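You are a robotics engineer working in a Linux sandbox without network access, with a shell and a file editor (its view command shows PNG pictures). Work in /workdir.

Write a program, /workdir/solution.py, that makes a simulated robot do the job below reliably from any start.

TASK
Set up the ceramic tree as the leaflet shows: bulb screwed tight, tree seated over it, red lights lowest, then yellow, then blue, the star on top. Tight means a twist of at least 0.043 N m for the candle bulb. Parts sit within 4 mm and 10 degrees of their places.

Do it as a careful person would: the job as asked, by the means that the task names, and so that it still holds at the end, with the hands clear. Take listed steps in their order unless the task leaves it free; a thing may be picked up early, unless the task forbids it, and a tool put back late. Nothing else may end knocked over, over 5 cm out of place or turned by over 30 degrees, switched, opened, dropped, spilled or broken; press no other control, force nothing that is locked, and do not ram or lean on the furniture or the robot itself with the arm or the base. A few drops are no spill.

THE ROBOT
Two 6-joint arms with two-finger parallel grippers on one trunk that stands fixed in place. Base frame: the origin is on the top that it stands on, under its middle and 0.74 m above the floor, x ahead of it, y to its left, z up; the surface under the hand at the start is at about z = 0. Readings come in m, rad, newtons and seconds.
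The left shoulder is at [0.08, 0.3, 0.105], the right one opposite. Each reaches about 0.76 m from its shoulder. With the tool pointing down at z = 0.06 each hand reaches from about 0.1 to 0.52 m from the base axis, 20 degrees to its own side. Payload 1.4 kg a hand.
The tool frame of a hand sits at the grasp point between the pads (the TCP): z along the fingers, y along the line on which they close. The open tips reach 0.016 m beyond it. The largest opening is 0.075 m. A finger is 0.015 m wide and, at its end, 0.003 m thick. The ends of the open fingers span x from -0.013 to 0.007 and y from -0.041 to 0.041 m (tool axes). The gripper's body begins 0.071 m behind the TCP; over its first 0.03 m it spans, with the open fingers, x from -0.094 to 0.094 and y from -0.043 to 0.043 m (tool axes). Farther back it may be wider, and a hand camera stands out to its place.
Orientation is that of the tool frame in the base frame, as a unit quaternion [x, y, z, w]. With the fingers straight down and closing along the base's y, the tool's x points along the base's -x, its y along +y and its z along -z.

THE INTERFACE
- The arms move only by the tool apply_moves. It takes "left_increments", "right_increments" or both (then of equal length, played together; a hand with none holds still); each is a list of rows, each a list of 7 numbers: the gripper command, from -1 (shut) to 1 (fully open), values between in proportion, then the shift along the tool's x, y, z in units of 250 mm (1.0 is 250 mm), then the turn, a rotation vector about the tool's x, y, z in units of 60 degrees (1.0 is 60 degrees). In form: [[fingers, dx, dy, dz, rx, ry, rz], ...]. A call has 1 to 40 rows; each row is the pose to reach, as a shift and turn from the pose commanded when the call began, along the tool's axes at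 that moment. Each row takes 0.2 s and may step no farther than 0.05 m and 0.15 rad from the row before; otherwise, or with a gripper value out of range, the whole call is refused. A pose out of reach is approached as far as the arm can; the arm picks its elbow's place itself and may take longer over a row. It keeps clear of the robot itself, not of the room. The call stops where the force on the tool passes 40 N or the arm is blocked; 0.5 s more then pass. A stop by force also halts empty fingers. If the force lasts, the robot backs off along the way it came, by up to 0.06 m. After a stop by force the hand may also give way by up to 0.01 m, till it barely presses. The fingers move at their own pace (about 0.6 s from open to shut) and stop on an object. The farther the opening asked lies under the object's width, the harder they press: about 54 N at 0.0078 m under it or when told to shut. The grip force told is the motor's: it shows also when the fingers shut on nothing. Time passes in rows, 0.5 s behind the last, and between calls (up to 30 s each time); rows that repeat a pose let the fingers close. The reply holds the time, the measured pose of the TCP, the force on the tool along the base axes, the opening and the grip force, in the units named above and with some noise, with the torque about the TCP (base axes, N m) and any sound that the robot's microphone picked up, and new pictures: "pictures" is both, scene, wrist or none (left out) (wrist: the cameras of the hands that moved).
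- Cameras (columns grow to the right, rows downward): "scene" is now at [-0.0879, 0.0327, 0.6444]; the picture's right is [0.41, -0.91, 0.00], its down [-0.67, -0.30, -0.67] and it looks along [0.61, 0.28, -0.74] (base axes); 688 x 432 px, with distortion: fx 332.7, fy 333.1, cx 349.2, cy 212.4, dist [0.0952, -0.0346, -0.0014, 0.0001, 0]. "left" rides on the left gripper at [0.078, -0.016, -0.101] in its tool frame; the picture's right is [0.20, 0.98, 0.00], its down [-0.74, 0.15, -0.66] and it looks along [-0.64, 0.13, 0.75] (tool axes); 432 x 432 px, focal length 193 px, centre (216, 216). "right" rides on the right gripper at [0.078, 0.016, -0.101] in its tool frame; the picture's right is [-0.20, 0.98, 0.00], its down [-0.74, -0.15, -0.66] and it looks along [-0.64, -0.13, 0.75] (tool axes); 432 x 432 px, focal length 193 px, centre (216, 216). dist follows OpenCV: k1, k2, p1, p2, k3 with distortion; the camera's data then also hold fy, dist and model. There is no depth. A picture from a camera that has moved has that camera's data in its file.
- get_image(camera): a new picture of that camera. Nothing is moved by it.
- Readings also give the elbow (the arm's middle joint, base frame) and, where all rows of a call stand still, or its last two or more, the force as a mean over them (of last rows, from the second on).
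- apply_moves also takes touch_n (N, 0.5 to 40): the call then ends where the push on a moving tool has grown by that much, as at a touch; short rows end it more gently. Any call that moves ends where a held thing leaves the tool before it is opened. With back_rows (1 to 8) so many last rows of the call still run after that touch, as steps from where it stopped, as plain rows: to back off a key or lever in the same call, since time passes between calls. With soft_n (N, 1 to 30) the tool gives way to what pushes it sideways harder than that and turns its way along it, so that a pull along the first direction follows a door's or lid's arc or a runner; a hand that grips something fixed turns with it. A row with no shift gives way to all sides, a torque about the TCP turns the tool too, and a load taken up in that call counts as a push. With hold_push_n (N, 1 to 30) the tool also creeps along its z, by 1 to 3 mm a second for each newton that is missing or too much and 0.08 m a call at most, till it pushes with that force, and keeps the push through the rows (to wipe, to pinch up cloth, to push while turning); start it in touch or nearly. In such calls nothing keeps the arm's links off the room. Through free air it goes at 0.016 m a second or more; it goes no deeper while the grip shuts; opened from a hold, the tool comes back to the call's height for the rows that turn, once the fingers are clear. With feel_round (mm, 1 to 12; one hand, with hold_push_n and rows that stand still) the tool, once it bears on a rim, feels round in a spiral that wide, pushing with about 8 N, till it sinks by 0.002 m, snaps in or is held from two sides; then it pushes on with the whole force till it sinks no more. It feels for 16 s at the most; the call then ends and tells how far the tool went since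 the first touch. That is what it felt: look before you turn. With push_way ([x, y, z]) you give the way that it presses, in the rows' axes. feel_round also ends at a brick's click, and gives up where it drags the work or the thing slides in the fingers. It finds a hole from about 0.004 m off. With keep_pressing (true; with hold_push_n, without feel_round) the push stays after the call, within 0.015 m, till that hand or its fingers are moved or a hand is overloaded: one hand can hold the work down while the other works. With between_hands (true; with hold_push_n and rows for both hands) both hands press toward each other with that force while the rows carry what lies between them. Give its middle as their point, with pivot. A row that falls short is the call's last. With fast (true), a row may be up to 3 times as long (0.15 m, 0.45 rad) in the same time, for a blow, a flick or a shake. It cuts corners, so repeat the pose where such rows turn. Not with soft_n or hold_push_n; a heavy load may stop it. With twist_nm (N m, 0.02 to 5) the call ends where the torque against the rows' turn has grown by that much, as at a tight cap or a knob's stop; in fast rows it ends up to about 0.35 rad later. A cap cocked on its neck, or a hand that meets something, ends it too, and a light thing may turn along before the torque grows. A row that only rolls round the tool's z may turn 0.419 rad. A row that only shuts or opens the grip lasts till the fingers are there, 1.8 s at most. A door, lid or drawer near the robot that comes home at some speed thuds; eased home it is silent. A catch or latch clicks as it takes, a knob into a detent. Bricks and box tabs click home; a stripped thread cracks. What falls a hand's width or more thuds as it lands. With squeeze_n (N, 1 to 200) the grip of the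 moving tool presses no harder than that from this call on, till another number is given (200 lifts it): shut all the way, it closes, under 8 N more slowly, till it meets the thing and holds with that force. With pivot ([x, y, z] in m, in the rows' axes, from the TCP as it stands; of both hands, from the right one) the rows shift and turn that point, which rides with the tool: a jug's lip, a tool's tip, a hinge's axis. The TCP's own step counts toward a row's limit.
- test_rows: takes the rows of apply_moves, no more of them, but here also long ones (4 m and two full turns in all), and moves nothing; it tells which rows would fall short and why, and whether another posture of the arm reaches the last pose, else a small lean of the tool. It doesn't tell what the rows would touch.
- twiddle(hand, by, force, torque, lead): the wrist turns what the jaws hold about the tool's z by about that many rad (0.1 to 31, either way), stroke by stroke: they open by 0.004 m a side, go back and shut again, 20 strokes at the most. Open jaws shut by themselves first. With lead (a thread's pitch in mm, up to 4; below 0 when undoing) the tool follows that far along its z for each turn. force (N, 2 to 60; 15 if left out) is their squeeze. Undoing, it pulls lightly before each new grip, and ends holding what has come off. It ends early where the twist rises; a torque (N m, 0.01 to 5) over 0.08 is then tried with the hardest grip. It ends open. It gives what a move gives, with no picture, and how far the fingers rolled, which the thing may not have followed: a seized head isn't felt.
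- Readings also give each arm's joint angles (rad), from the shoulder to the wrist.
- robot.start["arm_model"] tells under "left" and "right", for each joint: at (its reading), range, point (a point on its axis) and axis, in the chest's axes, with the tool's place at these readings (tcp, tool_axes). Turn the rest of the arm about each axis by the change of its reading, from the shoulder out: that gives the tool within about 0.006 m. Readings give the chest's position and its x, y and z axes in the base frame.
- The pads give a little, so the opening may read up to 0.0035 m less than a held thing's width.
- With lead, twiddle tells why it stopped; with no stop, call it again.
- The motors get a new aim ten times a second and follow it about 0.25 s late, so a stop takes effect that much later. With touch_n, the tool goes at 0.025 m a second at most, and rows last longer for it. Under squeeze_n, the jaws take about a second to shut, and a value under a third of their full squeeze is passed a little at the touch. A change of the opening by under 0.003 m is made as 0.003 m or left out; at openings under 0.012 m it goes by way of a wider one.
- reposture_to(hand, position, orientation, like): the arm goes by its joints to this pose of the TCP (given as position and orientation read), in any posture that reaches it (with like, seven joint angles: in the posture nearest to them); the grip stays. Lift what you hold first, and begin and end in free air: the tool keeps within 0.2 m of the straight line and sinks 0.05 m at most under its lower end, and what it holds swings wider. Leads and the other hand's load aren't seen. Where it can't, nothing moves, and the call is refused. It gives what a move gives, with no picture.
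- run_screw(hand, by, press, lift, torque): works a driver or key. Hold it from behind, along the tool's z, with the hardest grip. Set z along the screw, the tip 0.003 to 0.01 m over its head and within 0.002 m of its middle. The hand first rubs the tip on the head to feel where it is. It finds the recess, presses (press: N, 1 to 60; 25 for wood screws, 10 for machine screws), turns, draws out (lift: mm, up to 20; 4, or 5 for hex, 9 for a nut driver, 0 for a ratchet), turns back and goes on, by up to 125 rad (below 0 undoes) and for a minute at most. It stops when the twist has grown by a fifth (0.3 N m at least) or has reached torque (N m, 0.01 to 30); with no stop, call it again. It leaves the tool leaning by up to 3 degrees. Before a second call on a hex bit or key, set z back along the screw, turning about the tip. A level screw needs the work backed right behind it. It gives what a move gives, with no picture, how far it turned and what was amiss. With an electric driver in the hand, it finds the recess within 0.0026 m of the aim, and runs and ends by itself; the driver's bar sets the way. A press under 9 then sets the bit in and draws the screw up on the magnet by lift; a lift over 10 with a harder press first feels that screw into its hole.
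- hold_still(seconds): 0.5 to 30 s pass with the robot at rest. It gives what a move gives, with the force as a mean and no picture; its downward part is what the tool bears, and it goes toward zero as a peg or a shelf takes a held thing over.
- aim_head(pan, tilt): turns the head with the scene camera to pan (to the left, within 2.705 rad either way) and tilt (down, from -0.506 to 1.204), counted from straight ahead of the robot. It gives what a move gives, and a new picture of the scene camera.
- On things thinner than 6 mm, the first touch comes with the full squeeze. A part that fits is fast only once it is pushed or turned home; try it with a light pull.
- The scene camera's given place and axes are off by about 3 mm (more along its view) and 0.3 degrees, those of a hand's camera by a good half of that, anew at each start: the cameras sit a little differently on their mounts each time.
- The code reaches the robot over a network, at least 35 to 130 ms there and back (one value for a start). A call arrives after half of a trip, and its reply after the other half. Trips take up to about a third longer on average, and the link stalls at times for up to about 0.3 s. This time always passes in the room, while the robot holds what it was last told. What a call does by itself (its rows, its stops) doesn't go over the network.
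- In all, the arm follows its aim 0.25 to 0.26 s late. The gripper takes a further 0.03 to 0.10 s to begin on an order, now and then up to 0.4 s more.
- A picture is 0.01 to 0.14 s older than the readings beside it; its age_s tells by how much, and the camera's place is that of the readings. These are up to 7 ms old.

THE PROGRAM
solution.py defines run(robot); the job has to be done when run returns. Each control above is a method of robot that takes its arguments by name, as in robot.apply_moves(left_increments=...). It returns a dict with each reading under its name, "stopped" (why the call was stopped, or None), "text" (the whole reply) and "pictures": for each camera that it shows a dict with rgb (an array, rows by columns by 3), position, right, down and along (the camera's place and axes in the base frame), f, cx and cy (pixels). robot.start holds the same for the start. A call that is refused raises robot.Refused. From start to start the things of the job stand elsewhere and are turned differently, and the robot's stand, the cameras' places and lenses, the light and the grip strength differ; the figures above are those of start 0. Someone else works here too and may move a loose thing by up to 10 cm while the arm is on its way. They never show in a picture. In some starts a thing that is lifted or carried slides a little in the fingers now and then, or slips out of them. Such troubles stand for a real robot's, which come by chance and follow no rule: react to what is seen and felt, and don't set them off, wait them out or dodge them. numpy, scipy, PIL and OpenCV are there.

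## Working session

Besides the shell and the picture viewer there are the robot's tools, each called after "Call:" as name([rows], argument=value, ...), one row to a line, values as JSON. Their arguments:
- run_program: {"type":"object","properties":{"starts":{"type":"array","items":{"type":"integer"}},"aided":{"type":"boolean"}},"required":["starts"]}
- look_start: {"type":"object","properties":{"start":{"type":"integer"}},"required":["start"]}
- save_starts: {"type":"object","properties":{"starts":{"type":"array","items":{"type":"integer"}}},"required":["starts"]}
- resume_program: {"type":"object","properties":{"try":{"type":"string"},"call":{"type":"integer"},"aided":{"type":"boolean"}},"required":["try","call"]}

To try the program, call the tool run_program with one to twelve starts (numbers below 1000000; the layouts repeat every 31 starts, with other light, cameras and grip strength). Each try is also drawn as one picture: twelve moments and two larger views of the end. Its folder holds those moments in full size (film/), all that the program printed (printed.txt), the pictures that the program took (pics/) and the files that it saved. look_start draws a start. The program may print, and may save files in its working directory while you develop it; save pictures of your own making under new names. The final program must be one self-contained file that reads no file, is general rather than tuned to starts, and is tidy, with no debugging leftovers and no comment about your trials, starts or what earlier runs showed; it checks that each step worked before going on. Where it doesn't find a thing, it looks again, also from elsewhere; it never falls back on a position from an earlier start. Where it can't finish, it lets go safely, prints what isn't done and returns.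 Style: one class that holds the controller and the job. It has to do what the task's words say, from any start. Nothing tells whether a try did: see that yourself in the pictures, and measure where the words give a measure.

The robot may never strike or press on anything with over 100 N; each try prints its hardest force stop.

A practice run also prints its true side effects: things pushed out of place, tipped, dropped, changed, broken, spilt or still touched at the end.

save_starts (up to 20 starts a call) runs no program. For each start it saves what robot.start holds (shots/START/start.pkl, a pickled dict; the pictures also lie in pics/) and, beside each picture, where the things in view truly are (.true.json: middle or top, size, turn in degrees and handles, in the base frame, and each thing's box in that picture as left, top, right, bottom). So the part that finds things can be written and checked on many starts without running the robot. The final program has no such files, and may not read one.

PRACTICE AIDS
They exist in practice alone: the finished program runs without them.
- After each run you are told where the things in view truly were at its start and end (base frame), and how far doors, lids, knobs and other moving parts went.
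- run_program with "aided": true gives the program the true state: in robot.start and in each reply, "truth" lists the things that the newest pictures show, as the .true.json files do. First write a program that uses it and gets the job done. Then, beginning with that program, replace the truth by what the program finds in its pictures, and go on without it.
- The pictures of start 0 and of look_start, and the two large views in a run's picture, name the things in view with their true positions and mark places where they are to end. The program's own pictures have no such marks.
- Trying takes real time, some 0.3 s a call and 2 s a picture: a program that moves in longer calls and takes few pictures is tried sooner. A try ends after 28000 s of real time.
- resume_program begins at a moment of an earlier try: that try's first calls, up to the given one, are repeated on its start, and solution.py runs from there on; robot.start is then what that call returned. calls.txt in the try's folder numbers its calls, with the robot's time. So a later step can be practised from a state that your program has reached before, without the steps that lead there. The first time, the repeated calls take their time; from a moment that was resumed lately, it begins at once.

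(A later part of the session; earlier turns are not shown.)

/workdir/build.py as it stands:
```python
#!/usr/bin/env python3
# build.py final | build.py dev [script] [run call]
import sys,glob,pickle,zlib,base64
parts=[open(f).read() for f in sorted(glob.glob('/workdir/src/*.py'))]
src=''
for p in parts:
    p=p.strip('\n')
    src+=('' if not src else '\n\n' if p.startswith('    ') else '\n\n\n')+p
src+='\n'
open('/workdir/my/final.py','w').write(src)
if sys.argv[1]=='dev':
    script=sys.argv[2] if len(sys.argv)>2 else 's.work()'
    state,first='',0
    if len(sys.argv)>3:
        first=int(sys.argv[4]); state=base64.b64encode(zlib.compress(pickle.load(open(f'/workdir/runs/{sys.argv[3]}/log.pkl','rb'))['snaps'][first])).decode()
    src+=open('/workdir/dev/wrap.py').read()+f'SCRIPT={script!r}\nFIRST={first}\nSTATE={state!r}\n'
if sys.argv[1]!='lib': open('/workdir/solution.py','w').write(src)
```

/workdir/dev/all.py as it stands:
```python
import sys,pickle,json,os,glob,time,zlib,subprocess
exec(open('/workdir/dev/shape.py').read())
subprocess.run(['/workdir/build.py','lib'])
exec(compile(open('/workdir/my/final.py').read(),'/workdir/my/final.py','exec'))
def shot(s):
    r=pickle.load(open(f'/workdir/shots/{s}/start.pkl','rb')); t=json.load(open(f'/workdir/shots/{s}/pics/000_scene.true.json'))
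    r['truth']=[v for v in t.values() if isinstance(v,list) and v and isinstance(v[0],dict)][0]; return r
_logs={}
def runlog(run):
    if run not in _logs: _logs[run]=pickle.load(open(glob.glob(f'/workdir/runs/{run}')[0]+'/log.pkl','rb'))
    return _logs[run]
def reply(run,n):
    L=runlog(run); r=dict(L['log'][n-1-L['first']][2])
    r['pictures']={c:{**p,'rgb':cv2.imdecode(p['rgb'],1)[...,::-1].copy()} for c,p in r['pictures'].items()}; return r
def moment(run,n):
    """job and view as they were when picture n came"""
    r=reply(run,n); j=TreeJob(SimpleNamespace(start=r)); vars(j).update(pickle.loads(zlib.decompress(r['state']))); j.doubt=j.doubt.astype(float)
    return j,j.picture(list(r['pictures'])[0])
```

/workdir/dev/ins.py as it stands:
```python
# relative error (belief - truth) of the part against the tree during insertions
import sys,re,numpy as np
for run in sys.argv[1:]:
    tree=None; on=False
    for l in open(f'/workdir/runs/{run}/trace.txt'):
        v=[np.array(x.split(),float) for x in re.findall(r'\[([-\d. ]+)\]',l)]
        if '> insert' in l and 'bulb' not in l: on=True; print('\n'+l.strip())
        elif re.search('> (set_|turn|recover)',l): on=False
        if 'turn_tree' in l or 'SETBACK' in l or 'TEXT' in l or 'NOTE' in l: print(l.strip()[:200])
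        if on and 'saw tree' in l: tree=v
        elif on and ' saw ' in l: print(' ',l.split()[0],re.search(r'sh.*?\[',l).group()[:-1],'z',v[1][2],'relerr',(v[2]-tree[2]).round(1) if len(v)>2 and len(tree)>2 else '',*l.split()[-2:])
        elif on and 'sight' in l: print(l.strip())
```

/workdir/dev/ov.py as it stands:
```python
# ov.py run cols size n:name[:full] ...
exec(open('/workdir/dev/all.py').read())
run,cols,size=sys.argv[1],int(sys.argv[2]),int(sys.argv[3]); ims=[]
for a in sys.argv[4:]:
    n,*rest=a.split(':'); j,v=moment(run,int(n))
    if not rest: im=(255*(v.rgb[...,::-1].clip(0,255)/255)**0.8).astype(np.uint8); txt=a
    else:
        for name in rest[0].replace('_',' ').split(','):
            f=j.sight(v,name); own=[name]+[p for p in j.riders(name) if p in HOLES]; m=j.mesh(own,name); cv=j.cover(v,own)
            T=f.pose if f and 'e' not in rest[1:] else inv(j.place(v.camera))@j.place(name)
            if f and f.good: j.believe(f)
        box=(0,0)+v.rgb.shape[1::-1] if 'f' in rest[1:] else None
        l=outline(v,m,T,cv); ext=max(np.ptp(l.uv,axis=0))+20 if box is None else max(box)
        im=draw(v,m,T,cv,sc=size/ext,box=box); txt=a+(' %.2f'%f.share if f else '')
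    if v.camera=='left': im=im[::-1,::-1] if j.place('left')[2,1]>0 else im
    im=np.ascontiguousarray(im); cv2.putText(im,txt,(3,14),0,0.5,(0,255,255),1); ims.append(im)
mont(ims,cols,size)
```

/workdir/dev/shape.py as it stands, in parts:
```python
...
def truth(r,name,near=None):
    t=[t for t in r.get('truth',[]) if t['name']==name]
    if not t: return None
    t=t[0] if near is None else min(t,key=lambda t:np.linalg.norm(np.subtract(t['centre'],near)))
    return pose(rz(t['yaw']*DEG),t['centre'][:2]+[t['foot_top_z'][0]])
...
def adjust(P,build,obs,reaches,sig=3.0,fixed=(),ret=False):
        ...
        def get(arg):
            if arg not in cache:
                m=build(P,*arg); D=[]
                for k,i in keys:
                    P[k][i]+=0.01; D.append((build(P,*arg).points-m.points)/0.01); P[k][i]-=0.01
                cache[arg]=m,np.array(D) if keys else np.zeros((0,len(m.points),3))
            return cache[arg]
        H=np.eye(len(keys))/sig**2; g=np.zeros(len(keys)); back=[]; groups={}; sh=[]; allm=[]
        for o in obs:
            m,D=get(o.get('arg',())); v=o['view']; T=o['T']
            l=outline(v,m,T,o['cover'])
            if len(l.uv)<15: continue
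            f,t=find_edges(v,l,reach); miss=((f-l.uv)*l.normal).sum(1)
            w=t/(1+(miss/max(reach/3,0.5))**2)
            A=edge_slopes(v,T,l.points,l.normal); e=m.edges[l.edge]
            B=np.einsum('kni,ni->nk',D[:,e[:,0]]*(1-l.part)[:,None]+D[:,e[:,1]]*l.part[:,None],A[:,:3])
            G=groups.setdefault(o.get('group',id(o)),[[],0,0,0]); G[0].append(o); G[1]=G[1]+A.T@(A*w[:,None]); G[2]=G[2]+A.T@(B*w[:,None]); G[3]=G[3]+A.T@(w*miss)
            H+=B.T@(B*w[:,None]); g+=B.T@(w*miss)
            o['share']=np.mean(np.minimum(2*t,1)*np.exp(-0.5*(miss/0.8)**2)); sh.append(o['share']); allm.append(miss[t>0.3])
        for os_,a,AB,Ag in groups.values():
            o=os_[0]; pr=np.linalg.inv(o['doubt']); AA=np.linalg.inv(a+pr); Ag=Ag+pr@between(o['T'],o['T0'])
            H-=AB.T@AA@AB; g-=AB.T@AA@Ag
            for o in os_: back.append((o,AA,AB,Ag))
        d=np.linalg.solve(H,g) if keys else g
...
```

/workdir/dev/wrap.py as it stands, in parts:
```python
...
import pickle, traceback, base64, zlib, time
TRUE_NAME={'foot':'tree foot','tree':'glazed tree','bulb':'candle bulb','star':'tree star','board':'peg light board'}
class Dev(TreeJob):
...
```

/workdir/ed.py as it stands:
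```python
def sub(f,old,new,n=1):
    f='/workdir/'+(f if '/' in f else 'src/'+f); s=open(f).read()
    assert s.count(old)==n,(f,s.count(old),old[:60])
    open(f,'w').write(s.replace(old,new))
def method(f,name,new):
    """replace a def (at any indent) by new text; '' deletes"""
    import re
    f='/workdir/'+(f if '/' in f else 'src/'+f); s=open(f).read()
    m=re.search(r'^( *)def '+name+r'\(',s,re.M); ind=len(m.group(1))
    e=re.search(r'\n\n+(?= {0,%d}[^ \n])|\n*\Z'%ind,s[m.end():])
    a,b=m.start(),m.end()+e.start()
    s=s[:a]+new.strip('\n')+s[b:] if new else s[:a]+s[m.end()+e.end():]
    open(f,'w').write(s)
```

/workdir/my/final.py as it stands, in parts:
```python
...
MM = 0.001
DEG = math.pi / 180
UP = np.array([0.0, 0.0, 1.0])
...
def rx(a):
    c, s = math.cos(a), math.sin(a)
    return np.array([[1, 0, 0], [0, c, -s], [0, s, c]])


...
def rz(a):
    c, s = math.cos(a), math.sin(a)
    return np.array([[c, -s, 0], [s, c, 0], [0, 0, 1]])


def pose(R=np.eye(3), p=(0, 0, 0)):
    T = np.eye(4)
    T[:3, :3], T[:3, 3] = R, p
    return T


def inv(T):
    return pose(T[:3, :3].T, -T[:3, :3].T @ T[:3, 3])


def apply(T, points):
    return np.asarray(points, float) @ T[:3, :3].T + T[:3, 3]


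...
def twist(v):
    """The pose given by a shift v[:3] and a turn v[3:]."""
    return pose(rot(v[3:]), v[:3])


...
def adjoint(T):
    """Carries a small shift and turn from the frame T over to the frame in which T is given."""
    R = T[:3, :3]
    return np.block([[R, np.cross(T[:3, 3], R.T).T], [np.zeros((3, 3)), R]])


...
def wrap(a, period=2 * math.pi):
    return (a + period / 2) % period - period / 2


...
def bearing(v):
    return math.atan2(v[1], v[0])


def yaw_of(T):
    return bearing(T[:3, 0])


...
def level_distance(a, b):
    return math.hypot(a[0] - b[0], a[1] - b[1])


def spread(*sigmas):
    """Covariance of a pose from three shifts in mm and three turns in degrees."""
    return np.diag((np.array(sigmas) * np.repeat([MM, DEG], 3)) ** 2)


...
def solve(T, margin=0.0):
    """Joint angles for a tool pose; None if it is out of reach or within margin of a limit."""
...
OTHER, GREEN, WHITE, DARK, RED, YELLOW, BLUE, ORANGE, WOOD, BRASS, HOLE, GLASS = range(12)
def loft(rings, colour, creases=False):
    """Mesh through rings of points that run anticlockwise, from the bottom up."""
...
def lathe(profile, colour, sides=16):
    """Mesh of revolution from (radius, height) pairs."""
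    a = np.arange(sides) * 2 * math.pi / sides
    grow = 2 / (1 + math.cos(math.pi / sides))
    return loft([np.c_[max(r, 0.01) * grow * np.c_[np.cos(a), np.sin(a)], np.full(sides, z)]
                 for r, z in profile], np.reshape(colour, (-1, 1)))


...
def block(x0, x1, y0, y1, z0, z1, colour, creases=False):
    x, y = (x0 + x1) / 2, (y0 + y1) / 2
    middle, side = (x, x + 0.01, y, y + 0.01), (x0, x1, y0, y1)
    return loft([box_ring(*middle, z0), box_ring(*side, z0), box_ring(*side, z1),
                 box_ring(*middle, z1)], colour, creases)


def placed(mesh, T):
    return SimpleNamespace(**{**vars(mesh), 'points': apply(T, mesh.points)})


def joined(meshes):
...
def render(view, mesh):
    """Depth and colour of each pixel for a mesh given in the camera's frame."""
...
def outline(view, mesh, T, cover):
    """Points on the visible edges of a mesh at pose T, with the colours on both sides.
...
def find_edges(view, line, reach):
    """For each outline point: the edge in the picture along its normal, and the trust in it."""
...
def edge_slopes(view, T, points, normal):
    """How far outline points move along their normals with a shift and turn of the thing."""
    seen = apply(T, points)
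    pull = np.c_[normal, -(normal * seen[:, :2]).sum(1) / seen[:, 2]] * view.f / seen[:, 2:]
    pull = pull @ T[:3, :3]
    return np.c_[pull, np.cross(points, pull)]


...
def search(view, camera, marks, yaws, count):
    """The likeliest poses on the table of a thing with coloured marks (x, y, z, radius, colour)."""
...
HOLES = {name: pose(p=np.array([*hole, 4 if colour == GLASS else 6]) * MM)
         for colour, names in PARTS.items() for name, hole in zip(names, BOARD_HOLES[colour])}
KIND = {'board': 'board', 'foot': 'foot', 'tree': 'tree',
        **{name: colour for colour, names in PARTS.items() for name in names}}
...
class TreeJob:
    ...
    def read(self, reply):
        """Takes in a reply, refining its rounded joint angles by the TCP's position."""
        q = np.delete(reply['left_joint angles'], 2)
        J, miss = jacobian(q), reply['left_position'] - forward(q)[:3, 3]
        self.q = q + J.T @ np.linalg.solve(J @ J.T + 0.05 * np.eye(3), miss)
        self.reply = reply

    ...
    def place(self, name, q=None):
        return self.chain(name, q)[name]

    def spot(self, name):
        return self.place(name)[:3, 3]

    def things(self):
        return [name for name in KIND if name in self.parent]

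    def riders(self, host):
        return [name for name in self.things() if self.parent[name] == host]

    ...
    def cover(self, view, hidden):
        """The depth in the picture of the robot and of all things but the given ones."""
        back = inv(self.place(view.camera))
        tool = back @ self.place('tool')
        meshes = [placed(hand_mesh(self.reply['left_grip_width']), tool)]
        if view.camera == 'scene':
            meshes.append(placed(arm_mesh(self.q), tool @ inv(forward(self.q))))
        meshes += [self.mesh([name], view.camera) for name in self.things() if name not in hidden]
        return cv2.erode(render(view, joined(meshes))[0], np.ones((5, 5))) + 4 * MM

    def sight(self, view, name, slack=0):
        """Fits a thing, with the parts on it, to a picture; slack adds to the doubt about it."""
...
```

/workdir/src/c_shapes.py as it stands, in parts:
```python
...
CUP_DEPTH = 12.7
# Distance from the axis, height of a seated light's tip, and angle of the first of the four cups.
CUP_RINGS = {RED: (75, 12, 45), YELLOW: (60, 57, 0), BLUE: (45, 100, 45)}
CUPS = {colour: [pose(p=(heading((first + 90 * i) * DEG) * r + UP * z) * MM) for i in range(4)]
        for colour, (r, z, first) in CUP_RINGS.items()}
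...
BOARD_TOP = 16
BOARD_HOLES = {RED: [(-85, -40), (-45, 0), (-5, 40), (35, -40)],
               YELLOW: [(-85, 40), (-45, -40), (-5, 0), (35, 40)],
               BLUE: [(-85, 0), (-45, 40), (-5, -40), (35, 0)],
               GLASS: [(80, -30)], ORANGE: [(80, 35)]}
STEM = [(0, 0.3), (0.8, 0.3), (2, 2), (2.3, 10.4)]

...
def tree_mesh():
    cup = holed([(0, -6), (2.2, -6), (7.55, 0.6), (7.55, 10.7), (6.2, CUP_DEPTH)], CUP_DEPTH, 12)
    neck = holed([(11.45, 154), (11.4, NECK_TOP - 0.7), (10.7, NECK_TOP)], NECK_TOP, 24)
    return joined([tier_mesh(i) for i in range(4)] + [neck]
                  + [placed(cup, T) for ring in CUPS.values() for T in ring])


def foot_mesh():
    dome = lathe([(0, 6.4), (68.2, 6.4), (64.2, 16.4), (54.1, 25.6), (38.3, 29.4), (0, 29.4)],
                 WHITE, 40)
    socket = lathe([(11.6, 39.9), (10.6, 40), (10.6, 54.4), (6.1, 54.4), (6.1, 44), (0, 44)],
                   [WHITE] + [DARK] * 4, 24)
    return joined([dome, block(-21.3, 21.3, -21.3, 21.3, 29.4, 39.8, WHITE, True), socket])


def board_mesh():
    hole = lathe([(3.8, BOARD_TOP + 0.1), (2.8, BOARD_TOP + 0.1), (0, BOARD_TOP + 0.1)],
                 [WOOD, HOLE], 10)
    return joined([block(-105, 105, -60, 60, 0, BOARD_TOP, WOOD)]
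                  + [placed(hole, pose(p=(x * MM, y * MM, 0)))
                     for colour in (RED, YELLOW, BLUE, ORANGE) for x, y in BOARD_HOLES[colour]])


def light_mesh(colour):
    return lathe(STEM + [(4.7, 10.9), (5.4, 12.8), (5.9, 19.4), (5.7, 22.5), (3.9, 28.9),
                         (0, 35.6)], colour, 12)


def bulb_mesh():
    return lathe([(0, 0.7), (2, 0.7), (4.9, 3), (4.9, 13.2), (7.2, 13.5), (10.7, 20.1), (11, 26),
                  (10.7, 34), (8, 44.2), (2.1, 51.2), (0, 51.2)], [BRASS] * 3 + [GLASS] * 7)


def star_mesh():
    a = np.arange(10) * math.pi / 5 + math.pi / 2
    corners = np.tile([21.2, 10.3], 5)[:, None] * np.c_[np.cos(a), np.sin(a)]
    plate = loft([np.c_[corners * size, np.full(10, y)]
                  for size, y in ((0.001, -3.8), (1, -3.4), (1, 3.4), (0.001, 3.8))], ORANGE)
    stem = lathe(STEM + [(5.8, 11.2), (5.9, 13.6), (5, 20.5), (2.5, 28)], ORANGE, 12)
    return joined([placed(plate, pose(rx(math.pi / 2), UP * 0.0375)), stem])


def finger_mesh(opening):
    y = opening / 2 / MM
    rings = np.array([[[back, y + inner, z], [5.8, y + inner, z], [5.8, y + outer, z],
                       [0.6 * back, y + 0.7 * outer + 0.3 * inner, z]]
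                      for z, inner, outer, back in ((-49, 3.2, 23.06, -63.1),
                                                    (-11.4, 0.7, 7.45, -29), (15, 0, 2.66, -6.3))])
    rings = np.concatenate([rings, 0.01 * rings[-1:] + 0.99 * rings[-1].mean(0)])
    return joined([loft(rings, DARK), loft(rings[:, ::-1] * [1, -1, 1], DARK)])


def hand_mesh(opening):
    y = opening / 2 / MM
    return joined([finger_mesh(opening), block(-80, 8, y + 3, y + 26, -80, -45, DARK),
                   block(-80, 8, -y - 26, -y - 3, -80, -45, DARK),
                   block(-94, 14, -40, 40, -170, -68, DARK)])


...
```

```bash
cd /workdir; ls runs/017_start8; ls runs/017_start8/film; grep -n '^[0-9]* > ' runs/017_start8/trace.txt | awk '{printf "%s %s %s %s| ", $1,$3,$4,$NF}' | cut -c1-3500; python3 dev/ins.py 017_start8
```

```text
calls.txt
film
film.png
log.pkl
pics
printed.txt
solution.py
trace.txt
00_0s.png
01_44s.png
02_94s.png
03_135s.png
04_220s.png
05_354s.png
06_479s.png
07_505s.png
08_558s.png
09_654s.png
10_805s.png
11_945s.png
1:0 survey t=0 t=0| 8:1 fetch_foot t=1 t=1| 9:1 close_in foot t=1| 10:1 travel t=1 t=1| 24:14 shut foot t=25| 25:15 drag foot t=27| 40:29 let_go t=53 t=53| 44:33 fetch_tree t=60 t=60| 45:33 close_in tree t=60| 46:33 travel t=60 t=60| 58:44 shut tree t=79| 59:45 drag tree t=81| 66:51 let_go t=92 t=92| 70:55 set_bulb t=99 t=99| 71:55 pick bulb t=99| 72:55 close_in board t=99| 73:55 travel t=99 t=99| 82:63 shut bulb t=114| 89:68 insert bulb t=123| 90:68 travel t=123 t=123| 117:89 screw_bulb t=156 t=156| 122:93 let_go t=168 t=168| 129:99 shut bulb t=183| 134:104 let_go t=197 t=197| 141:110 shut bulb t=212| 146:115 let_go t=226 t=226| 152:120 shut bulb t=239| 157:125 let_go t=254 t=254| 163:130 shut bulb t=267| 168:135 let_go t=282 t=282| 177:143 shut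 bulb t=300| 182:148 let_go t=314 t=314| 189:154 shut bulb t=329| 194:159 let_go t=343 t=343| 200:164 shut bulb t=356| 205:169 let_go t=371 t=371| 212:175 shut bulb t=385| 217:180 let_go t=400 t=400| 223:185 shut bulb t=413| 228:190 let_go t=428 t=428| 236:197 seat_tree t=446 t=446| 237:197 fetch_tree t=446 t=446| 238:197 close_in tree t=446| 239:197 travel t=446 t=446| 248:205 shut tree t=460| 297:244 let_go t=517 t=517| 301:248 travel t=524 t=524| 305:250 set_light 4 t=528| 306:250 pick red t=528| 307:250 close_in board t=528| 308:250 travel t=528 t=528| 317:258 shut red t=542| 324:263 insert red t=551| 325:263 travel t=551 t=551| 344:277 let_go t=575 t=575| 349:281 set_light 4 t=581| 350:281 pick red t=581| 351:281 close_in board t=581| 352:281 travel t=581 t=581| 361:289 shut red t=596| 368:294 insert red t=605| 369:294 travel t=605 t=605| 414:331 let_go t=666 t=666| 419:335 set_light 4 t=672| 420:335 turn_tree t=672 t=672| 421:335 close_in tree t=672| 422:335 travel t=672 t=672| 434:346 shut tree t=691| 443:355 let_go t=708 t=708| 447:359 pick red t=716| 448:359 close_in board t=716| 449:359 travel t=716 t=716| 459:368 shut red t=732| 466:373 insert red t=740| 467:373 travel t=740 t=740| 489:390 let_go t=768 t=768| 494:394 set_light 4 t=775| 495:394 turn_tree t=775 t=775| 496:394 close_in tree t=775| 497:394 travel t=775 t=775| 506:402 shut tree t=788| 515:411 let_go t=806 t=806| 519:415 pick red t=813| 520:415 close_in board t=813| 521:415 travel t=813 t=813| 529:422 shut red t=826| 536:427 insert red t=834| 537:427 travel t=834 t=834| 563:447 let_go t=866 t=866| 568:451 set_light 5 t=872| 569:451 pick yellow t=872| 570:451 close_in board t=872| 571:451 travel t=872 t=872| 582:461 shut yellow t=892| 589:466 insert yellow t=900| 590:466 travel t=900 t=900| 607:478 let_go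 t=920 t=920| 612:482 set_light 5 t=927| 613:482 pick yellow t=927| 614:482 close_in board t=927| 615:482 travel t=927 t=927| 625:491 shut yellow t=942| 

263 > insert red light 1 tree t=551
  266 sh 0.69 n 69 sur 2.1   z 75.4 relerr [-1.  -1.3  3.4] 0.5 1
  268 sh 0.71 n 68 sur 2.1   z 60.6 relerr [-0.6 -1.1  2.7] 0.3 0
  275 sh 0.74 n 68 sur 1.3   z 54.8 relerr [-1.4 -0.9  2.9] 0.2 0
  277 sh 0.76 n 51 sur 1.7   z 40.1 relerr [-1.3 -1.6  3.2] 0.3 1
  281 sh 0.61 n 66 sur 3.4   z 40.6 relerr [-2.1 -2.2  3.7] 0.9 0

294 > insert red light 2 tree t=605
  297 sh 0.73 n 63 sur 1.4   z 72.5 relerr [-1.1 -0.6  2.3] 1.5 1
  301 sh 0.78 n 69 sur 1.4   z 59.0 relerr [-1.5 -0.8  3. ] 0.5 3
  309 sh 0.74 n 67 sur 1.4   z 53.5 relerr [-2.3  0.2  3.5] 0.1 4
  311 sh 0.76 n 69 sur 1.5   z 54.3 relerr [-2.9  0.2  3.3] 0.3 4
  313 sh 0.75 n 70 sur 1.2   z 49.4 relerr [-2.7  0.1  2.5] 0.9 7
  321 sh 0.70 n 67 sur 1.4   z 48.3 relerr [-2.3  0.   2.4] 1.2 16
  331 sh 0.75 n 57 sur 1.4   z 43.6 relerr [-2.6  0.9  2.7] 1.4 16
  335 sh 0.65 n 61 sur 2.5   z 40.0 relerr [-0.6 -0.9  3.1] 0.8 0
335 > turn_tree t=672

373 > insert red light 3 tree t=740
  376 sh 0.69 n 67 sur 2.1   z 77.8 relerr [ 0.3 -1.   2. ] 1.1 1
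  382 sh 0.77 n 64 sur 1.6   z 60.1 relerr [-0.2 -1.   2.3] 0.8 0
  388 sh 0.77 n 70 sur 2.2   z 55.8 relerr [-0.3 -0.3  2. ] 0.9 0
  390 sh 0.82 n 47 sur 1.5   z 41.7 relerr [-0.3 -0.7  2.9] 1.0 1
  394 sh 0.67 n 62 sur 2.1   z 41.7 relerr [-0.9  0.5  2.9] 0.7 0
394 > turn_tree t=775

427 > insert red light 4 tree t=834
  430 sh 0.70 n 62 sur 0.8   z 77.3 relerr [ 0.3 -1.1  2.4] 1.3 1
  435 sh 0.71 n 64 sur 0.9   z 60.6 relerr [ 0.4 -1.4  2.7] 0.6 0
  443 sh 0.79 n 65 sur 1.7   z 56.3 relerr [-0.4 -0.1  2.4] 0.4 1
  445 sh 0.75 n 66 sur 1.3   z 55.3 relerr [-0.3  0.8  2.4] 0.3 1
  447 sh 0.79 n 44 sur 1.3   z 41.6 relerr [0.1 0.2 2.7] 0.8 1
  451 sh 0.75 n 51 sur 2.3   z 41.5 relerr [-0.4  1.1  2.7] 1.0 0

466 > insert yellow light 1 tree t=900
  469 sh 0.64 n 63 sur 0.9   z 120.6 relerr [0.  0.6 1.8] 0.6 1
  473 sh 0.68 n 63 sur 0.6   z 106.1 relerr [0.5 0.1 2.3] 0.5 1
  476 sh 0.62 n 62 sur 0.7   z 100.3 relerr [-0.3  0.   2.5] 0.1 1
  478 sh 0.79 n 44 sur 0.9   z 86.4 relerr [-0.7  0.1  2.6] 0.6 1
  482 sh 0.83 n 48 sur 2.1   z 87.0 relerr [0.1 0.1 3.2] 0.7 0
493 SETBACK pick the board is not seen where it should be
```

View /workdir/start0/pics/000_scene.png

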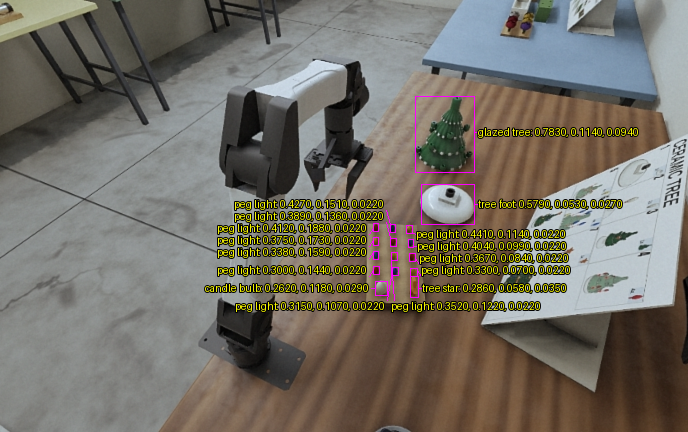

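```bash
cd /workdir; cat > /tmp/a.py <<'E'
exec(open('/workdir/dev/all.py').read())
r=reply('017_start8',482)
for t in r['truth']: print(t)
r=reply('017_start8',1)
for t in r['truth']:
    if t['name']!='peg light': print(t)
E
python3 /tmp/a.py | cut -c1-260; cat runs/017_start8/printed.txt | tail -5; python3 dev/ov.py 017_start8 3 400 309:tree,red_light_2 311:tree,red_light_2 321:tree,red_light_2 309:tree:f 482:tree:f 482:tree,yellow_light_1
```

```text
{'name': 'tree foot', 'centre': [0.496, 0.174, 0.027], 'size': [0.136, 0.136, 0.054], 'yaw': -39.0, 'tilt': 0, 'foot_top_z': [0.0, 0.054]}
{'name': 'glazed tree', 'centre': [0.496, 0.174, 0.122], 'size': [0.139, 0.139, 0.187], 'yaw': -38.0, 'tilt': 0, 'foot_top_z': [0.028, 0.215]}
{'name': 'peg light', 'centre': [0.57, 0.184, 0.056], 'size': [0.012, 0.012, 0.034], 'yaw': 40.0, 'tilt': 0, 'foot_top_z': [0.04, 0.073]}
{'name': 'peg light', 'centre': [0.506, 0.099, 0.056], 'size': [0.012, 0.012, 0.034], 'yaw': -26.0, 'tilt': 0, 'foot_top_z': [0.04, 0.073]}
{'name': 'peg light', 'centre': [0.421, 0.164, 0.056], 'size': [0.012, 0.012, 0.034], 'yaw': -129.0, 'tilt': 0, 'foot_top_z': [0.04, 0.073]}
{'name': 'peg light', 'centre': [0.486, 0.248, 0.056], 'size': [0.012, 0.012, 0.034], 'yaw': 139.0, 'tilt': 0, 'foot_top_z': [0.04, 0.073]}
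{'name': 'peg light', 'centre': [0.448, 0.211, 0.101], 'size': [0.012, 0.012, 0.034], 'yaw': -178.0, 'tilt': 0, 'foot_top_z': [0.085, 0.118]}
{'name': 'peg light', 'centre': [0.378, 0.097, 0.022], 'size': [0.012, 0.012, 0.034], 'yaw': -180.0, 'tilt': 0, 'foot_top_z': [0.006, 0.039]}
{'name': 'peg light', 'centre': [0.338, 0.057, 0.022], 'size': [0.012, 0.012, 0.034], 'yaw': -180.0, 'tilt': 0, 'foot_top_z': [0.006, 0.039]}
{'name': 'peg light', 'centre': [0.298, 0.017, 0.022], 'size': [0.012, 0.012, 0.034], 'yaw': -180.0, 'tilt': 0, 'foot_top_z': [0.006, 0.039]}
{'name': 'peg light', 'centre': [0.418, 0.057, 0.022], 'size': [0.012, 0.012, 0.034], 'yaw': -180.0, 'tilt': 0, 'foot_top_z': [0.006, 0.039]}
{'name': 'peg light', 'centre': [0.378, 0.017, 0.022], 'size': [0.012, 0.012, 0.034], 'yaw': -180.0, 'tilt': 0, 'foot_top_z': [0.006, 0.039]}
{'name': 'peg light', 'centre': [0.338, 0.097, 0.022], 'size': [0.012, 0.012, 0.034], 'yaw': -180.0, 'tilt': 0, 'foot_top_z': [0.006, 0.039]}
{'name': 'peg light', 'centre': [0.298, 0.057, 0.022], 'size': [0.012, 0.012, 0.034], 'yaw': -180.0, 'tilt': 0, 'foot_top_z': [0.006, 0.039]}
{'name': 'tree star', 'centre': [0.253, 0.022, 0.035], 'size': [0.042, 0.012, 0.058], 'yaw': -180.0, 'tilt': 0, 'foot_top_z': [0.006, 0.064]}
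{'name': 'tree leaflet', 'centre': [0.516, -0.256, 0.133], 'size': [0.42, 0.193, 0.265], 'yaw': 174.0, 'tilt': 0, 'foot_top_z': [0.0, 0.265]}
{'name': 'tree foot', 'centre': [0.563, -0.011, 0.027], 'size': [0.136, 0.136, 0.054], 'yaw': -172.0, 'tilt': 0, 'foot_top_z': [0.0, 0.054]}
{'name': 'glazed tree', 'centre': [0.762, 0.0, 0.094], 'size': [0.139, 0.139, 0.187], 'yaw': -173.0, 'tilt': 0, 'foot_top_z': [0.0, 0.187]}
{'name': 'tree star', 'centre': [0.254, 0.021, 0.035], 'size': [0.042, 0.012, 0.058], 'yaw': -180.0, 'tilt': 0, 'foot_top_z': [0.006, 0.064]}
{'name': 'candle bulb', 'centre': [0.254, 0.086, 0.029], 'size': [0.022, 0.022, 0.049], 'yaw': -180.0, 'tilt': 0, 'foot_top_z': [0.004, 0.053]}
  File "solution.py", line 855, in look
    raise RuntimeError(f'the {name} is not seen where it should be')
RuntimeError: the board is not seen where it should be

calls 493 pics 136 cpu 25
```

View /workdir/my/m.jpg

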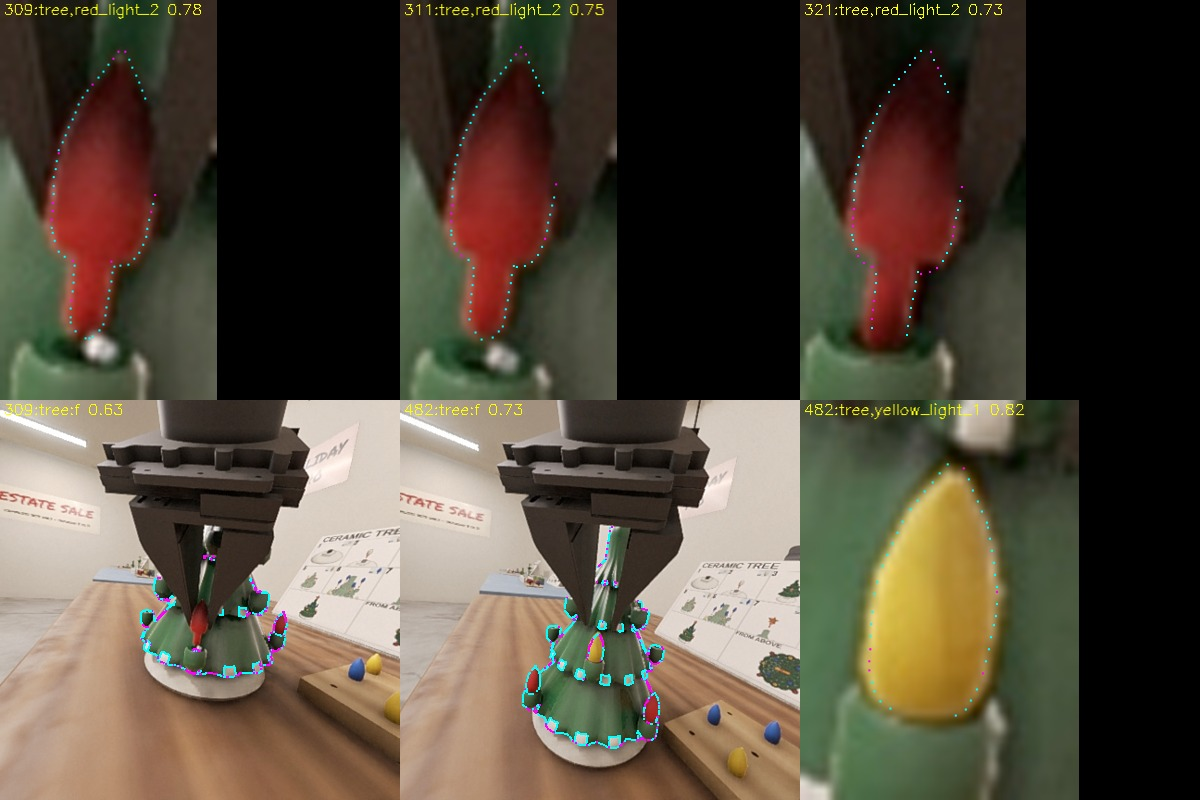

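```bash
cd /workdir; cat > /tmp/e.py <<'E'
exec(open('/workdir/ed.py').read())
f='c_shapes.py'
s=open('/workdir/src/'+f).read()
a=s.index('TIERS = '); b=s.index('# Distance from the axis')
s=s[:a]+'''TIERS = ((72.9, 2.0, 35.7, 48, 6.3, -1.1, 6.6, 3.2), (57.8, 46.1, 26.7, 92, 3.4, 3.0, 6.6, 2.9),
         (43.1, 88.9, 11.0, 135, 4.7, 6.0, 5.8, 2.9), (29.8, 127.1, 11.5, 154, 8.5, 12.5, 4.0, 2.7))
NECK_TOP = 187.0
CUP_DEPTH = 10.8
'''+s[b:]
open('/workdir/src/'+f,'w').write(s)
sub(f,"{RED: (75, 12, 45), YELLOW: (60, 57, 0), BLUE: (45, 100, 45)}","{RED: (75.0, 12, 45), YELLOW: (60.0, 57.0, 0), BLUE: (45.0, 100.0, 45)}")
sub(f,"STEM = [(0, 0.3), (0.8, 0.3), (2, 2), (2.3, 10.4)]","STEM = [(0, 0), (1.0, 0.0), (2.0, 1.5), (2.2, 10)]")
sub(f,"[(0, -6), (2.2, -6), (7.55, 0.6), (7.55, 10.7), (6.2, CUP_DEPTH)]","[(0, -8), (2.2, -8), (7.5, -1.3), (7.5, 8.8), (6.2, CUP_DEPTH)]")
sub(f,"[(11.45, 154), (11.4, NECK_TOP - 0.7), (10.7, NECK_TOP)]","[(11.4, 152), (11.4, NECK_TOP - 1), (10.5, NECK_TOP)]")
method(f,'board_mesh','''
def board_mesh():
    def hole(radius):
        return lathe([(r, BOARD_TOP + 0.05) for r in (radius + 1.25, radius, 0)], [WOOD, HOLE], 10)

    return joined([block(-105, 105, -60, 60, 0, BOARD_TOP, WOOD, True)]
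                  + [placed(hole(6.4 if colour == GLASS else 2.8), pose(p=(x * MM, y * MM, 0)))
                     for colour, holes in BOARD_HOLES.items() for x, y in holes])
''')
method(f,'light_mesh','''
def light_mesh(colour):
    return lathe(STEM + [(4.7, 10.2), (5.4, 12), (5.9, 17), (5.7, 22), (4.1, 27), (2.0, 31.5),
                         (0, 33.8)], colour, 12)
''')
method(f,'bulb_mesh','''
def bulb_mesh():
    return lathe([(0, 0), (2.0, 0), (4.9, 1.5), (4.9, 11.4), (7.2, 11.7), (10.7, 18.3), (11.0, 24),
                  (10.7, 32), (8.0, 42), (2.1, 49.2), (0, 49.4)], [BRASS] * 3 + [GLASS] * 7)
''')
method(f,'foot_mesh','''
def foot_mesh():
    side, rim, top = 21.3, 10.6, 53.5
    dome = lathe([(0, 5), (68.2, 5.0), (64.2, 15), (54.1, 24), (38.3, 28), (0, 28)], WHITE, 40)
    socket = lathe([(rim + 1, 39.05), (rim, 39.15), (rim, top), (6.1, top), (6, 43), (0, 43)],
                   [WHITE] + [DARK] * 4, 24)
    return joined([dome, block(-side, side, -side, side, 28, 39, WHITE, True), socket])
''')
method(f,'star_mesh','''
def star_mesh():
    a = np.arange(10) * math.pi / 5 + math.pi / 2
    corners = np.tile([21.2, 10.3], 5)[:, None] * np.c_[np.cos(a), np.sin(a)]
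    plate = loft([np.c_[corners * size, np.full(10, 3.4 * side)]
                  for size, side in ((0.001, -1.12), (1, -1), (1, 1), (0.001, 1.12))], ORANGE)
    stem = lathe(STEM + [(5.8, 10.3), (5.9, 13), (5.0, 20), (2.5, 27)], ORANGE, 12)
    return joined([placed(plate, pose(rx(math.pi / 2), 36.5 * MM * UP)), stem])
''')
E
python3 /tmp/e.py
cat > dev/refit.py <<'E'
# refit.py [-w] every RUN... : fits all one-decimal literals of the shapes to the logged hand pictures at true poses
import re
exec(open('/workdir/dev/all.py').read())
write='-w' in sys.argv; args=[a for a in sys.argv[1:] if a!='-w']; every=int(args[0])
full=open('/workdir/src/c_shapes.py').read(); end=full.index('def finger_mesh'); src=full[:end]
lits=[m for m in re.finditer(r'(?:(?<=[(, ])-)?(?<![\d.])\d+\.\d(?!\d)',src) if not re.search('steps = ',src[src.rfind('\n',0,m.start()):m.start()])]
P=np.array([float(m.group()) for m in lits]); P0=P.copy()
def text(f):
    out='';k=0
    for i,m in enumerate(lits): out+=src[k:m.start()]+f(i); k=m.end()
    return out+src[k:]
code=compile(text(lambda i:f'_P[{i}]')+"\nM={'tree': tree_mesh(), 'foot': foot_mesh(), 'board': board_mesh(),GLASS: bulb_mesh(), ORANGE: star_mesh(), **{c: light_mesh(c) for c in CUPS}}",'s','exec')
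def build(P):
    g={**globals(),'_P':P}; exec(code,g); return g['M']
TN={'foot':'tree foot','tree':'glazed tree','bulb':'candle bulb','star':'tree star'}
MID={'tree':0.0936,'foot':0.027,'bulb':0.0247,'star':0.029}
def board_pose(start):
    r=shot(start%31); st=truth(r,'tree star'); b=truth(r,'candle bulb'); y=bearing(st[:3,3]-b[:3,3])-math.pi/2
    B=pose(rz(y),(st[:3,3]-rz(y)@[0.08,0.035,0])*[1,1,0]); return B
def refine(B,r,names):
    pts=np.array([t['centre'] for t in r['truth'] if t['name'] in('peg light','tree star','candle bulb') and t['foot_top_z'][0]<0.007]); 
    if len(pts)<4: return None
    H=np.array([HOLES[n][:3,3] for n in HOLES]); loc=apply(inv(B),pts); k=np.linalg.norm((loc[:,None]-H)[...,:2],axis=2).argmin(1)
    a=H[k,0]+1j*H[k,1]; b=pts[:,0]+1j*pts[:,1]; z=((b-b.mean())*(a-a.mean()).conj()).sum(); z/=abs(z); t=b.mean()-z*a.mean()
    return pose(rz(np.angle(z)),[t.real,t.imag,0]) if np.abs(z*a+t-b).max()<0.002 else None
pics=[]
for run in args[1:]:
    L=runlog(run); cnt=0
    for i,(c,k,r) in enumerate(L['log']):
        if 'left' not in r['pictures'] or 'truth' not in r: continue
        cnt+=1
        if cnt%every: continue
        j,v=moment(run,i+1+L['first']); obs=[]
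        if 'board' not in j.parent: continue
        B=refine(j.place('board'),r,0); W={}
        for n in j.things():
            T=j.place(n); sig=spread(.3,.3,.3,.4,.4,.4)
            if n=='board' or j.parent[n]=='board' and (j.opening or level_distance(j.spot(n),j.spot('tool'))>0.02):
                if B is not None: W[n]=(B if n=='board' else B@HOLES[n],spread(.1,.1,.05,.02,.02,.1) if n=='board' else spread(.15,.15,.05,.3,.3,.3))
                continue
            mid=MID.get(n,0.0165); c=apply(T,[0,0,mid]); ts=[t for t in r['truth'] if t['name']==TN.get(n,'peg light') and np.linalg.norm(t['centre']-c)<0.012]
            if not ts or ts[0]['tilt']>(0 if n in('tree','foot') else 1): continue
            t=ts[0]; p=np.array(t['centre'])-mid*UP
            if n in('tree','foot'):
                if abs(p[2]-0.028)<0.001 or p[2]<0.001: p[2]=0.028*(p[2]>0.01); sig=spread(.3,.3,.05,.05,.05,.3)
            elif j.parent[n]=='tree' and n in j.seats and n!='star': p[2]=0.028+{RED:.012,YELLOW:.057,BLUE:p[2]-0.028}[KIND[n]]
            elif j.parent[n]=='tool' or n=='bulb': sig=spread(.3,.3,.3,1,1,1)
            W[n]=(pose(rz(yaw_of(T)+wrap(t['yaw']*DEG-yaw_of(T),math.pi/2)),p),sig)
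        big=[n for n in('tree','board','foot') if n in W]
        fs=[(f,n) for n in big for f in [j.sight(v,n)] if f and f.share>0.35]
        if not fs: continue
        f,n=max(fs,key=lambda a:a[0].count/np.linalg.norm(a[0].pose[:3,3])); C=W[n][0]@inv(f.pose)
        hand=cv2.erode(render(v,placed(hand_mesh(r['left_grip_width']),inv(j.local['left'])))[0],np.ones((5,5)))+4*MM
        allW={n:W[n][0] if n in W else C@inv(j.place('left'))@j.place(n) for n in j.things()}
        v.suits=v.suits.astype(np.float16)
        pics.append(dict(v=v,C=C,W=W,hand=hand,all=allW,id=(run,i+1+L['first']),off={n:np.zeros(6) for n in W},held=j.riders('tool')))
print(len(pics),'pictures',len(P),'numbers')
for it,reach in enumerate((6,4,3,3,2,2,2,2)):
    M=build(P); free=it>1
    if free:
        D={k:[] for k in M}
        for i in range(len(P)):
            Q=P.copy(); Q[i]+=0.01; N=build(Q)
            for k in M: D[k].append((N[k].points-M[k].points)/0.01)
        D={k:np.array(d) for k,d in D.items()}
    H=np.eye(len(P))*(1/0.5**2+1/1.5**2); g=(P0-P)/1.5**2; stats={}
    for p in pics:
        v=p['v']; back=inv(p['C']); names=list(p['W']); K=6+6*len(names)
        cover=np.minimum(p['hand'],cv2.dilate(render(v,joined([placed(M[KIND[n]],back@T) for n,T in p['all'].items()]))[0],np.ones((2,2)))+3*MM)
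        AA=np.zeros((K,K)); AA[:6,:6]=np.linalg.inv(spread(3,3,3,1,1,1)); AB=np.zeros((K,len(P))); Ag=np.zeros(K)
        for k,n in enumerate(names):
            T=back@p['W'][n][0]@twist(p['off'][n]); m=M[KIND[n]]; s=slice(6+6*k,12+6*k); pr=np.linalg.inv(p['W'][n][1]); AA[s,s]+=pr; Ag[s]-=pr@p['off'][n]
            if T[2,3]<0.02 and n in HOLES or np.linalg.norm(T[:3,3])>(0.22 if n in HOLES else 0.4): continue
            l=outline(v,m,T,cover)
            if len(l.uv)<10: continue
            f,t=find_edges(v,l,reach); miss=((f-l.uv)*l.normal).sum(1); w=t/(1+(miss/max(reach/3,0.5))**2)/0.6**2/max(1,len(miss)/300)
            a=edge_slopes(v,T,l.points,l.normal); A=np.zeros((len(a),K)); A[:,s]=a; A[:,:6]=-a@adjoint(inv(T))
            AA+=A.T@(A*w[:,None]); Ag+=A.T@(w*miss)
            if free:
                e=m.edges[l.edge]; d=D[KIND[n]]; Bm=np.einsum('kni,ni->nk',d[:,e[:,0]]*(1-l.part)[:,None]+d[:,e[:,1]]*l.part[:,None],a[:,:3])
                AB+=A.T@(Bm*w[:,None]); H+=Bm.T@(Bm*w[:,None]); g+=Bm.T@(w*miss)
            stats.setdefault((KIND[n],n in p['held']),[]).append(np.mean(np.minimum(2*t,1)*np.exp(-0.5*(miss/0.8)**2)))
        I=np.linalg.inv(AA); H-=AB.T@I@AB; g-=AB.T@I@Ag; p['b']=I,AB,Ag
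    d=np.linalg.solve(H,g)*free; P=P+d
    for p in pics:
        I,AB,Ag=p['b']; x=I@(Ag-AB@d); p['C']=p['C']@twist(x[:6])
        for k,n in enumerate(p['W']): p['off'][n]+=x[6+6*k:12+6*k]
    if it in(4,7): print(reach,'step %.2f'%np.abs(d).max(),{k:(len(s),round(float(np.mean(s)),2)) for k,s in stats.items()})
new=text(lambda i:'%.1f'%P[i])
for a,b in zip(src.split('\n'),new.split('\n')):
    if a!=b: print(b)
open('/workdir/src/c_shapes.py' if write else '/workdir/my/c_shapes.py','w').write(new+full[end:])
E
time python3 dev/refit.py 1 017_start8
```

```text
117 pictures 97 numbers
2 step 0.35 {('foot', False): (89, 0.86), ('tree', False): (96, 0.64), ('board', False): (64, 0.76), (11, False): (14, 0.9), (4, False): (82, 0.88), (7, False): (18, 0.76), (6, False): (88, 0.84), (5, False): (97, 0.71), (11, True): (3, 0.79), ('tree', True): (3, 0.56), (4, True): (17, 0.82), (5, True): (5, 0.75)}
2 step 0.33 {('foot', False): (89, 0.86), ('tree', False): (96, 0.64), ('board', False): (64, 0.77), (11, False): (14, 0.89), (4, False): (82, 0.88), (7, False): (18, 0.76), (6, False): (87, 0.85), (5, False): (97, 0.71), (11, True): (3, 0.77), ('tree', True): (3, 0.57), (4, True): (17, 0.81), (5, True): (5, 0.75)}
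TIERS = ((73.1, 0.3, 35.9, 48, 5.9, -0.2, 7.2, 3.0), (57.5, 44.6, 26.5, 92, 2.2, 1.7, 7.2, 2.3),
         (42.9, 87.2, 10.7, 135, 3.5, 4.9, 6.4, 2.3), (30.1, 124.9, 10.6, 154, 10.3, 15.2, 4.6, 2.8))
NECK_TOP = 186.1
CUP_DEPTH = 9.6
CUP_RINGS = {RED: (74.8, 12, 45), YELLOW: (59.8, 56.6, 0), BLUE: (44.9, 99.7, 45)}
STEM = [(0, 0), (1.4, -0.2), (2.4, 1.2), (2.5, 10)]
    return lathe(wall + [(3.6, top), (2.4, top - 1.1), (2.6, top - 10), (0, top - 10)],
    cup = holed([(0, -8), (3.1, -8), (7.7, -1.9), (7.6, 7.6), (6.2, CUP_DEPTH)], CUP_DEPTH, 12)
    neck = holed([(11.3, 152), (11.6, NECK_TOP - 1), (10.8, NECK_TOP)], NECK_TOP, 24)
    side, rim, top = 20.8, 10.5, 52.8
    dome = lathe([(0, 5), (67.9, 5.6), (64.0, 15), (55.0, 24), (40.4, 28), (0, 28)], WHITE, 40)
    socket = lathe([(rim + 1, 39.05), (rim, 39.15), (rim, top), (5.6, top), (6, 43), (0, 43)],
                  + [placed(hole(6.4 if colour == GLASS else 2.9), pose(p=(x * MM, y * MM, 0)))
    return lathe(STEM + [(4.9, 10.1), (5.7, 12), (6.0, 17), (5.7, 22), (4.2, 27), (1.9, 31.4),
    return lathe([(0, 0), (2.0, 0), (5.1, 1.5), (7.0, 11.3), (8.1, 12.0), (11.0, 19.0), (11.0, 24),
                  (10.6, 32), (7.9, 42), (2.0, 49.2), (0, 49.4)], [BRASS] * 3 + [GLASS] * 7)
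    corners = np.tile([21.2, 10.1], 5)[:, None] * np.c_[np.cos(a), np.sin(a)]
    plate = loft([np.c_[corners * size, np.full(10, 3.5 * side)]
    stem = lathe(STEM + [(5.7, 10.0), (6.1, 13), (4.7, 20), (2.8, 27)], ORANGE, 12)
    return joined([placed(plate, pose(rx(math.pi / 2), 36.2 * MM * UP)), stem])
real	1m0.848s
user	1m33.250s
sys	0m1.136s
```

```bash
cd /workdir; cp my/c_shapes.py src/c_shapes.py; python3 - <<'E'
exec(open('/workdir/ed.py').read())
f='c_shapes.py'
sub(f,"{RED: (74.8, 12, 45), YELLOW: (59.8, 56.6, 0), BLUE: (44.9, 99.7, 45)}","{RED: (75, 12, 45), YELLOW: (60, 57, 0), BLUE: (45, 100, 45)}")
sub(f,"(1.4, -0.2)","(1.4, 0)")
E
python3 dev/refit.py -w 1 017_start8; python3 dev/ov.py 017_start8 3 400 309:tree,red_light_2 321:tree,red_light_2 76:foot,bulb 204:tree 482:tree 346:tree
```

```text
117 pictures 91 numbers
2 step 0.30 {('foot', False): (89, 0.86), ('tree', False): (96, 0.64), ('board', False): (65, 0.74), (11, False): (14, 0.89), (4, False): (82, 0.88), (7, False): (18, 0.76), (6, False): (88, 0.84), (5, False): (97, 0.71), (11, True): (3, 0.75), ('tree', True): (3, 0.56), (4, True): (17, 0.82), (5, True): (5, 0.75)}
2 step 0.38 {('foot', False): (89, 0.86), ('tree', False): (96, 0.64), ('board', False): (65, 0.75), (11, False): (14, 0.9), (4, False): (82, 0.89), (7, False): (18, 0.76), (6, False): (88, 0.85), (5, False): (97, 0.71), (11, True): (3, 0.75), ('tree', True): (3, 0.56), (4, True): (17, 0.82), (5, True): (5, 0.74)}
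TIERS = ((73.2, 0.3, 37.5, 48, 5.8, -0.2, 7.2, 3.0), (57.6, 44.7, 26.8, 92, 2.0, 1.2, 7.2, 2.3),
         (42.7, 87.4, 11.3, 135, 2.3, 3.2, 6.3, 2.1), (30.4, 124.7, 10.6, 154, 10.7, 15.7, 5.1, 3.0))
NECK_TOP = 186.4
CUP_DEPTH = 9.4
STEM = [(0, 0), (1.7, 0), (2.4, 1.3), (2.6, 10)]
    return lathe(wall + [(3.3, top), (2.4, top - 1.0), (2.8, top - 10), (0, top - 10)],
    cup = holed([(0, -8), (3.2, -8), (7.6, -2.2), (7.6, 7.4), (6.2, CUP_DEPTH)], CUP_DEPTH, 12)
    neck = holed([(11.3, 152), (11.6, NECK_TOP - 1), (10.7, NECK_TOP)], NECK_TOP, 24)
    dome = lathe([(0, 5), (67.9, 5.6), (64.0, 15), (55.0, 24), (42.8, 28), (0, 28)], WHITE, 40)
    socket = lathe([(rim + 1, 39.05), (rim, 39.15), (rim, top), (5.2, top), (6, 43), (0, 43)],
    return lathe(STEM + [(4.9, 10.1), (5.7, 12), (6.0, 17), (5.7, 22), (4.2, 27), (1.7, 31.6),
                         (0, 33.7)], colour, 12)
    return lathe([(0, 0), (2.0, 0), (4.9, 1.3), (7.9, 11.8), (8.2, 12.0), (11.0, 19.1), (11.0, 24),
    stem = lathe(STEM + [(5.7, 10.0), (6.1, 13), (4.7, 20), (2.9, 27)], ORANGE, 12)
    return joined([placed(plate, pose(rx(math.pi / 2), 36.1 * MM * UP)), stem])Traceback (most recent call last):
  File "/workdir/dev/ov.py", line 5, in <module>
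    n,*rest=a.split(':'); j,v=moment(run,int(n))
                              ~~~~~~^^^^^^^^^^^^
  File "<string>", line 17, in moment
KeyError: 'state'
```

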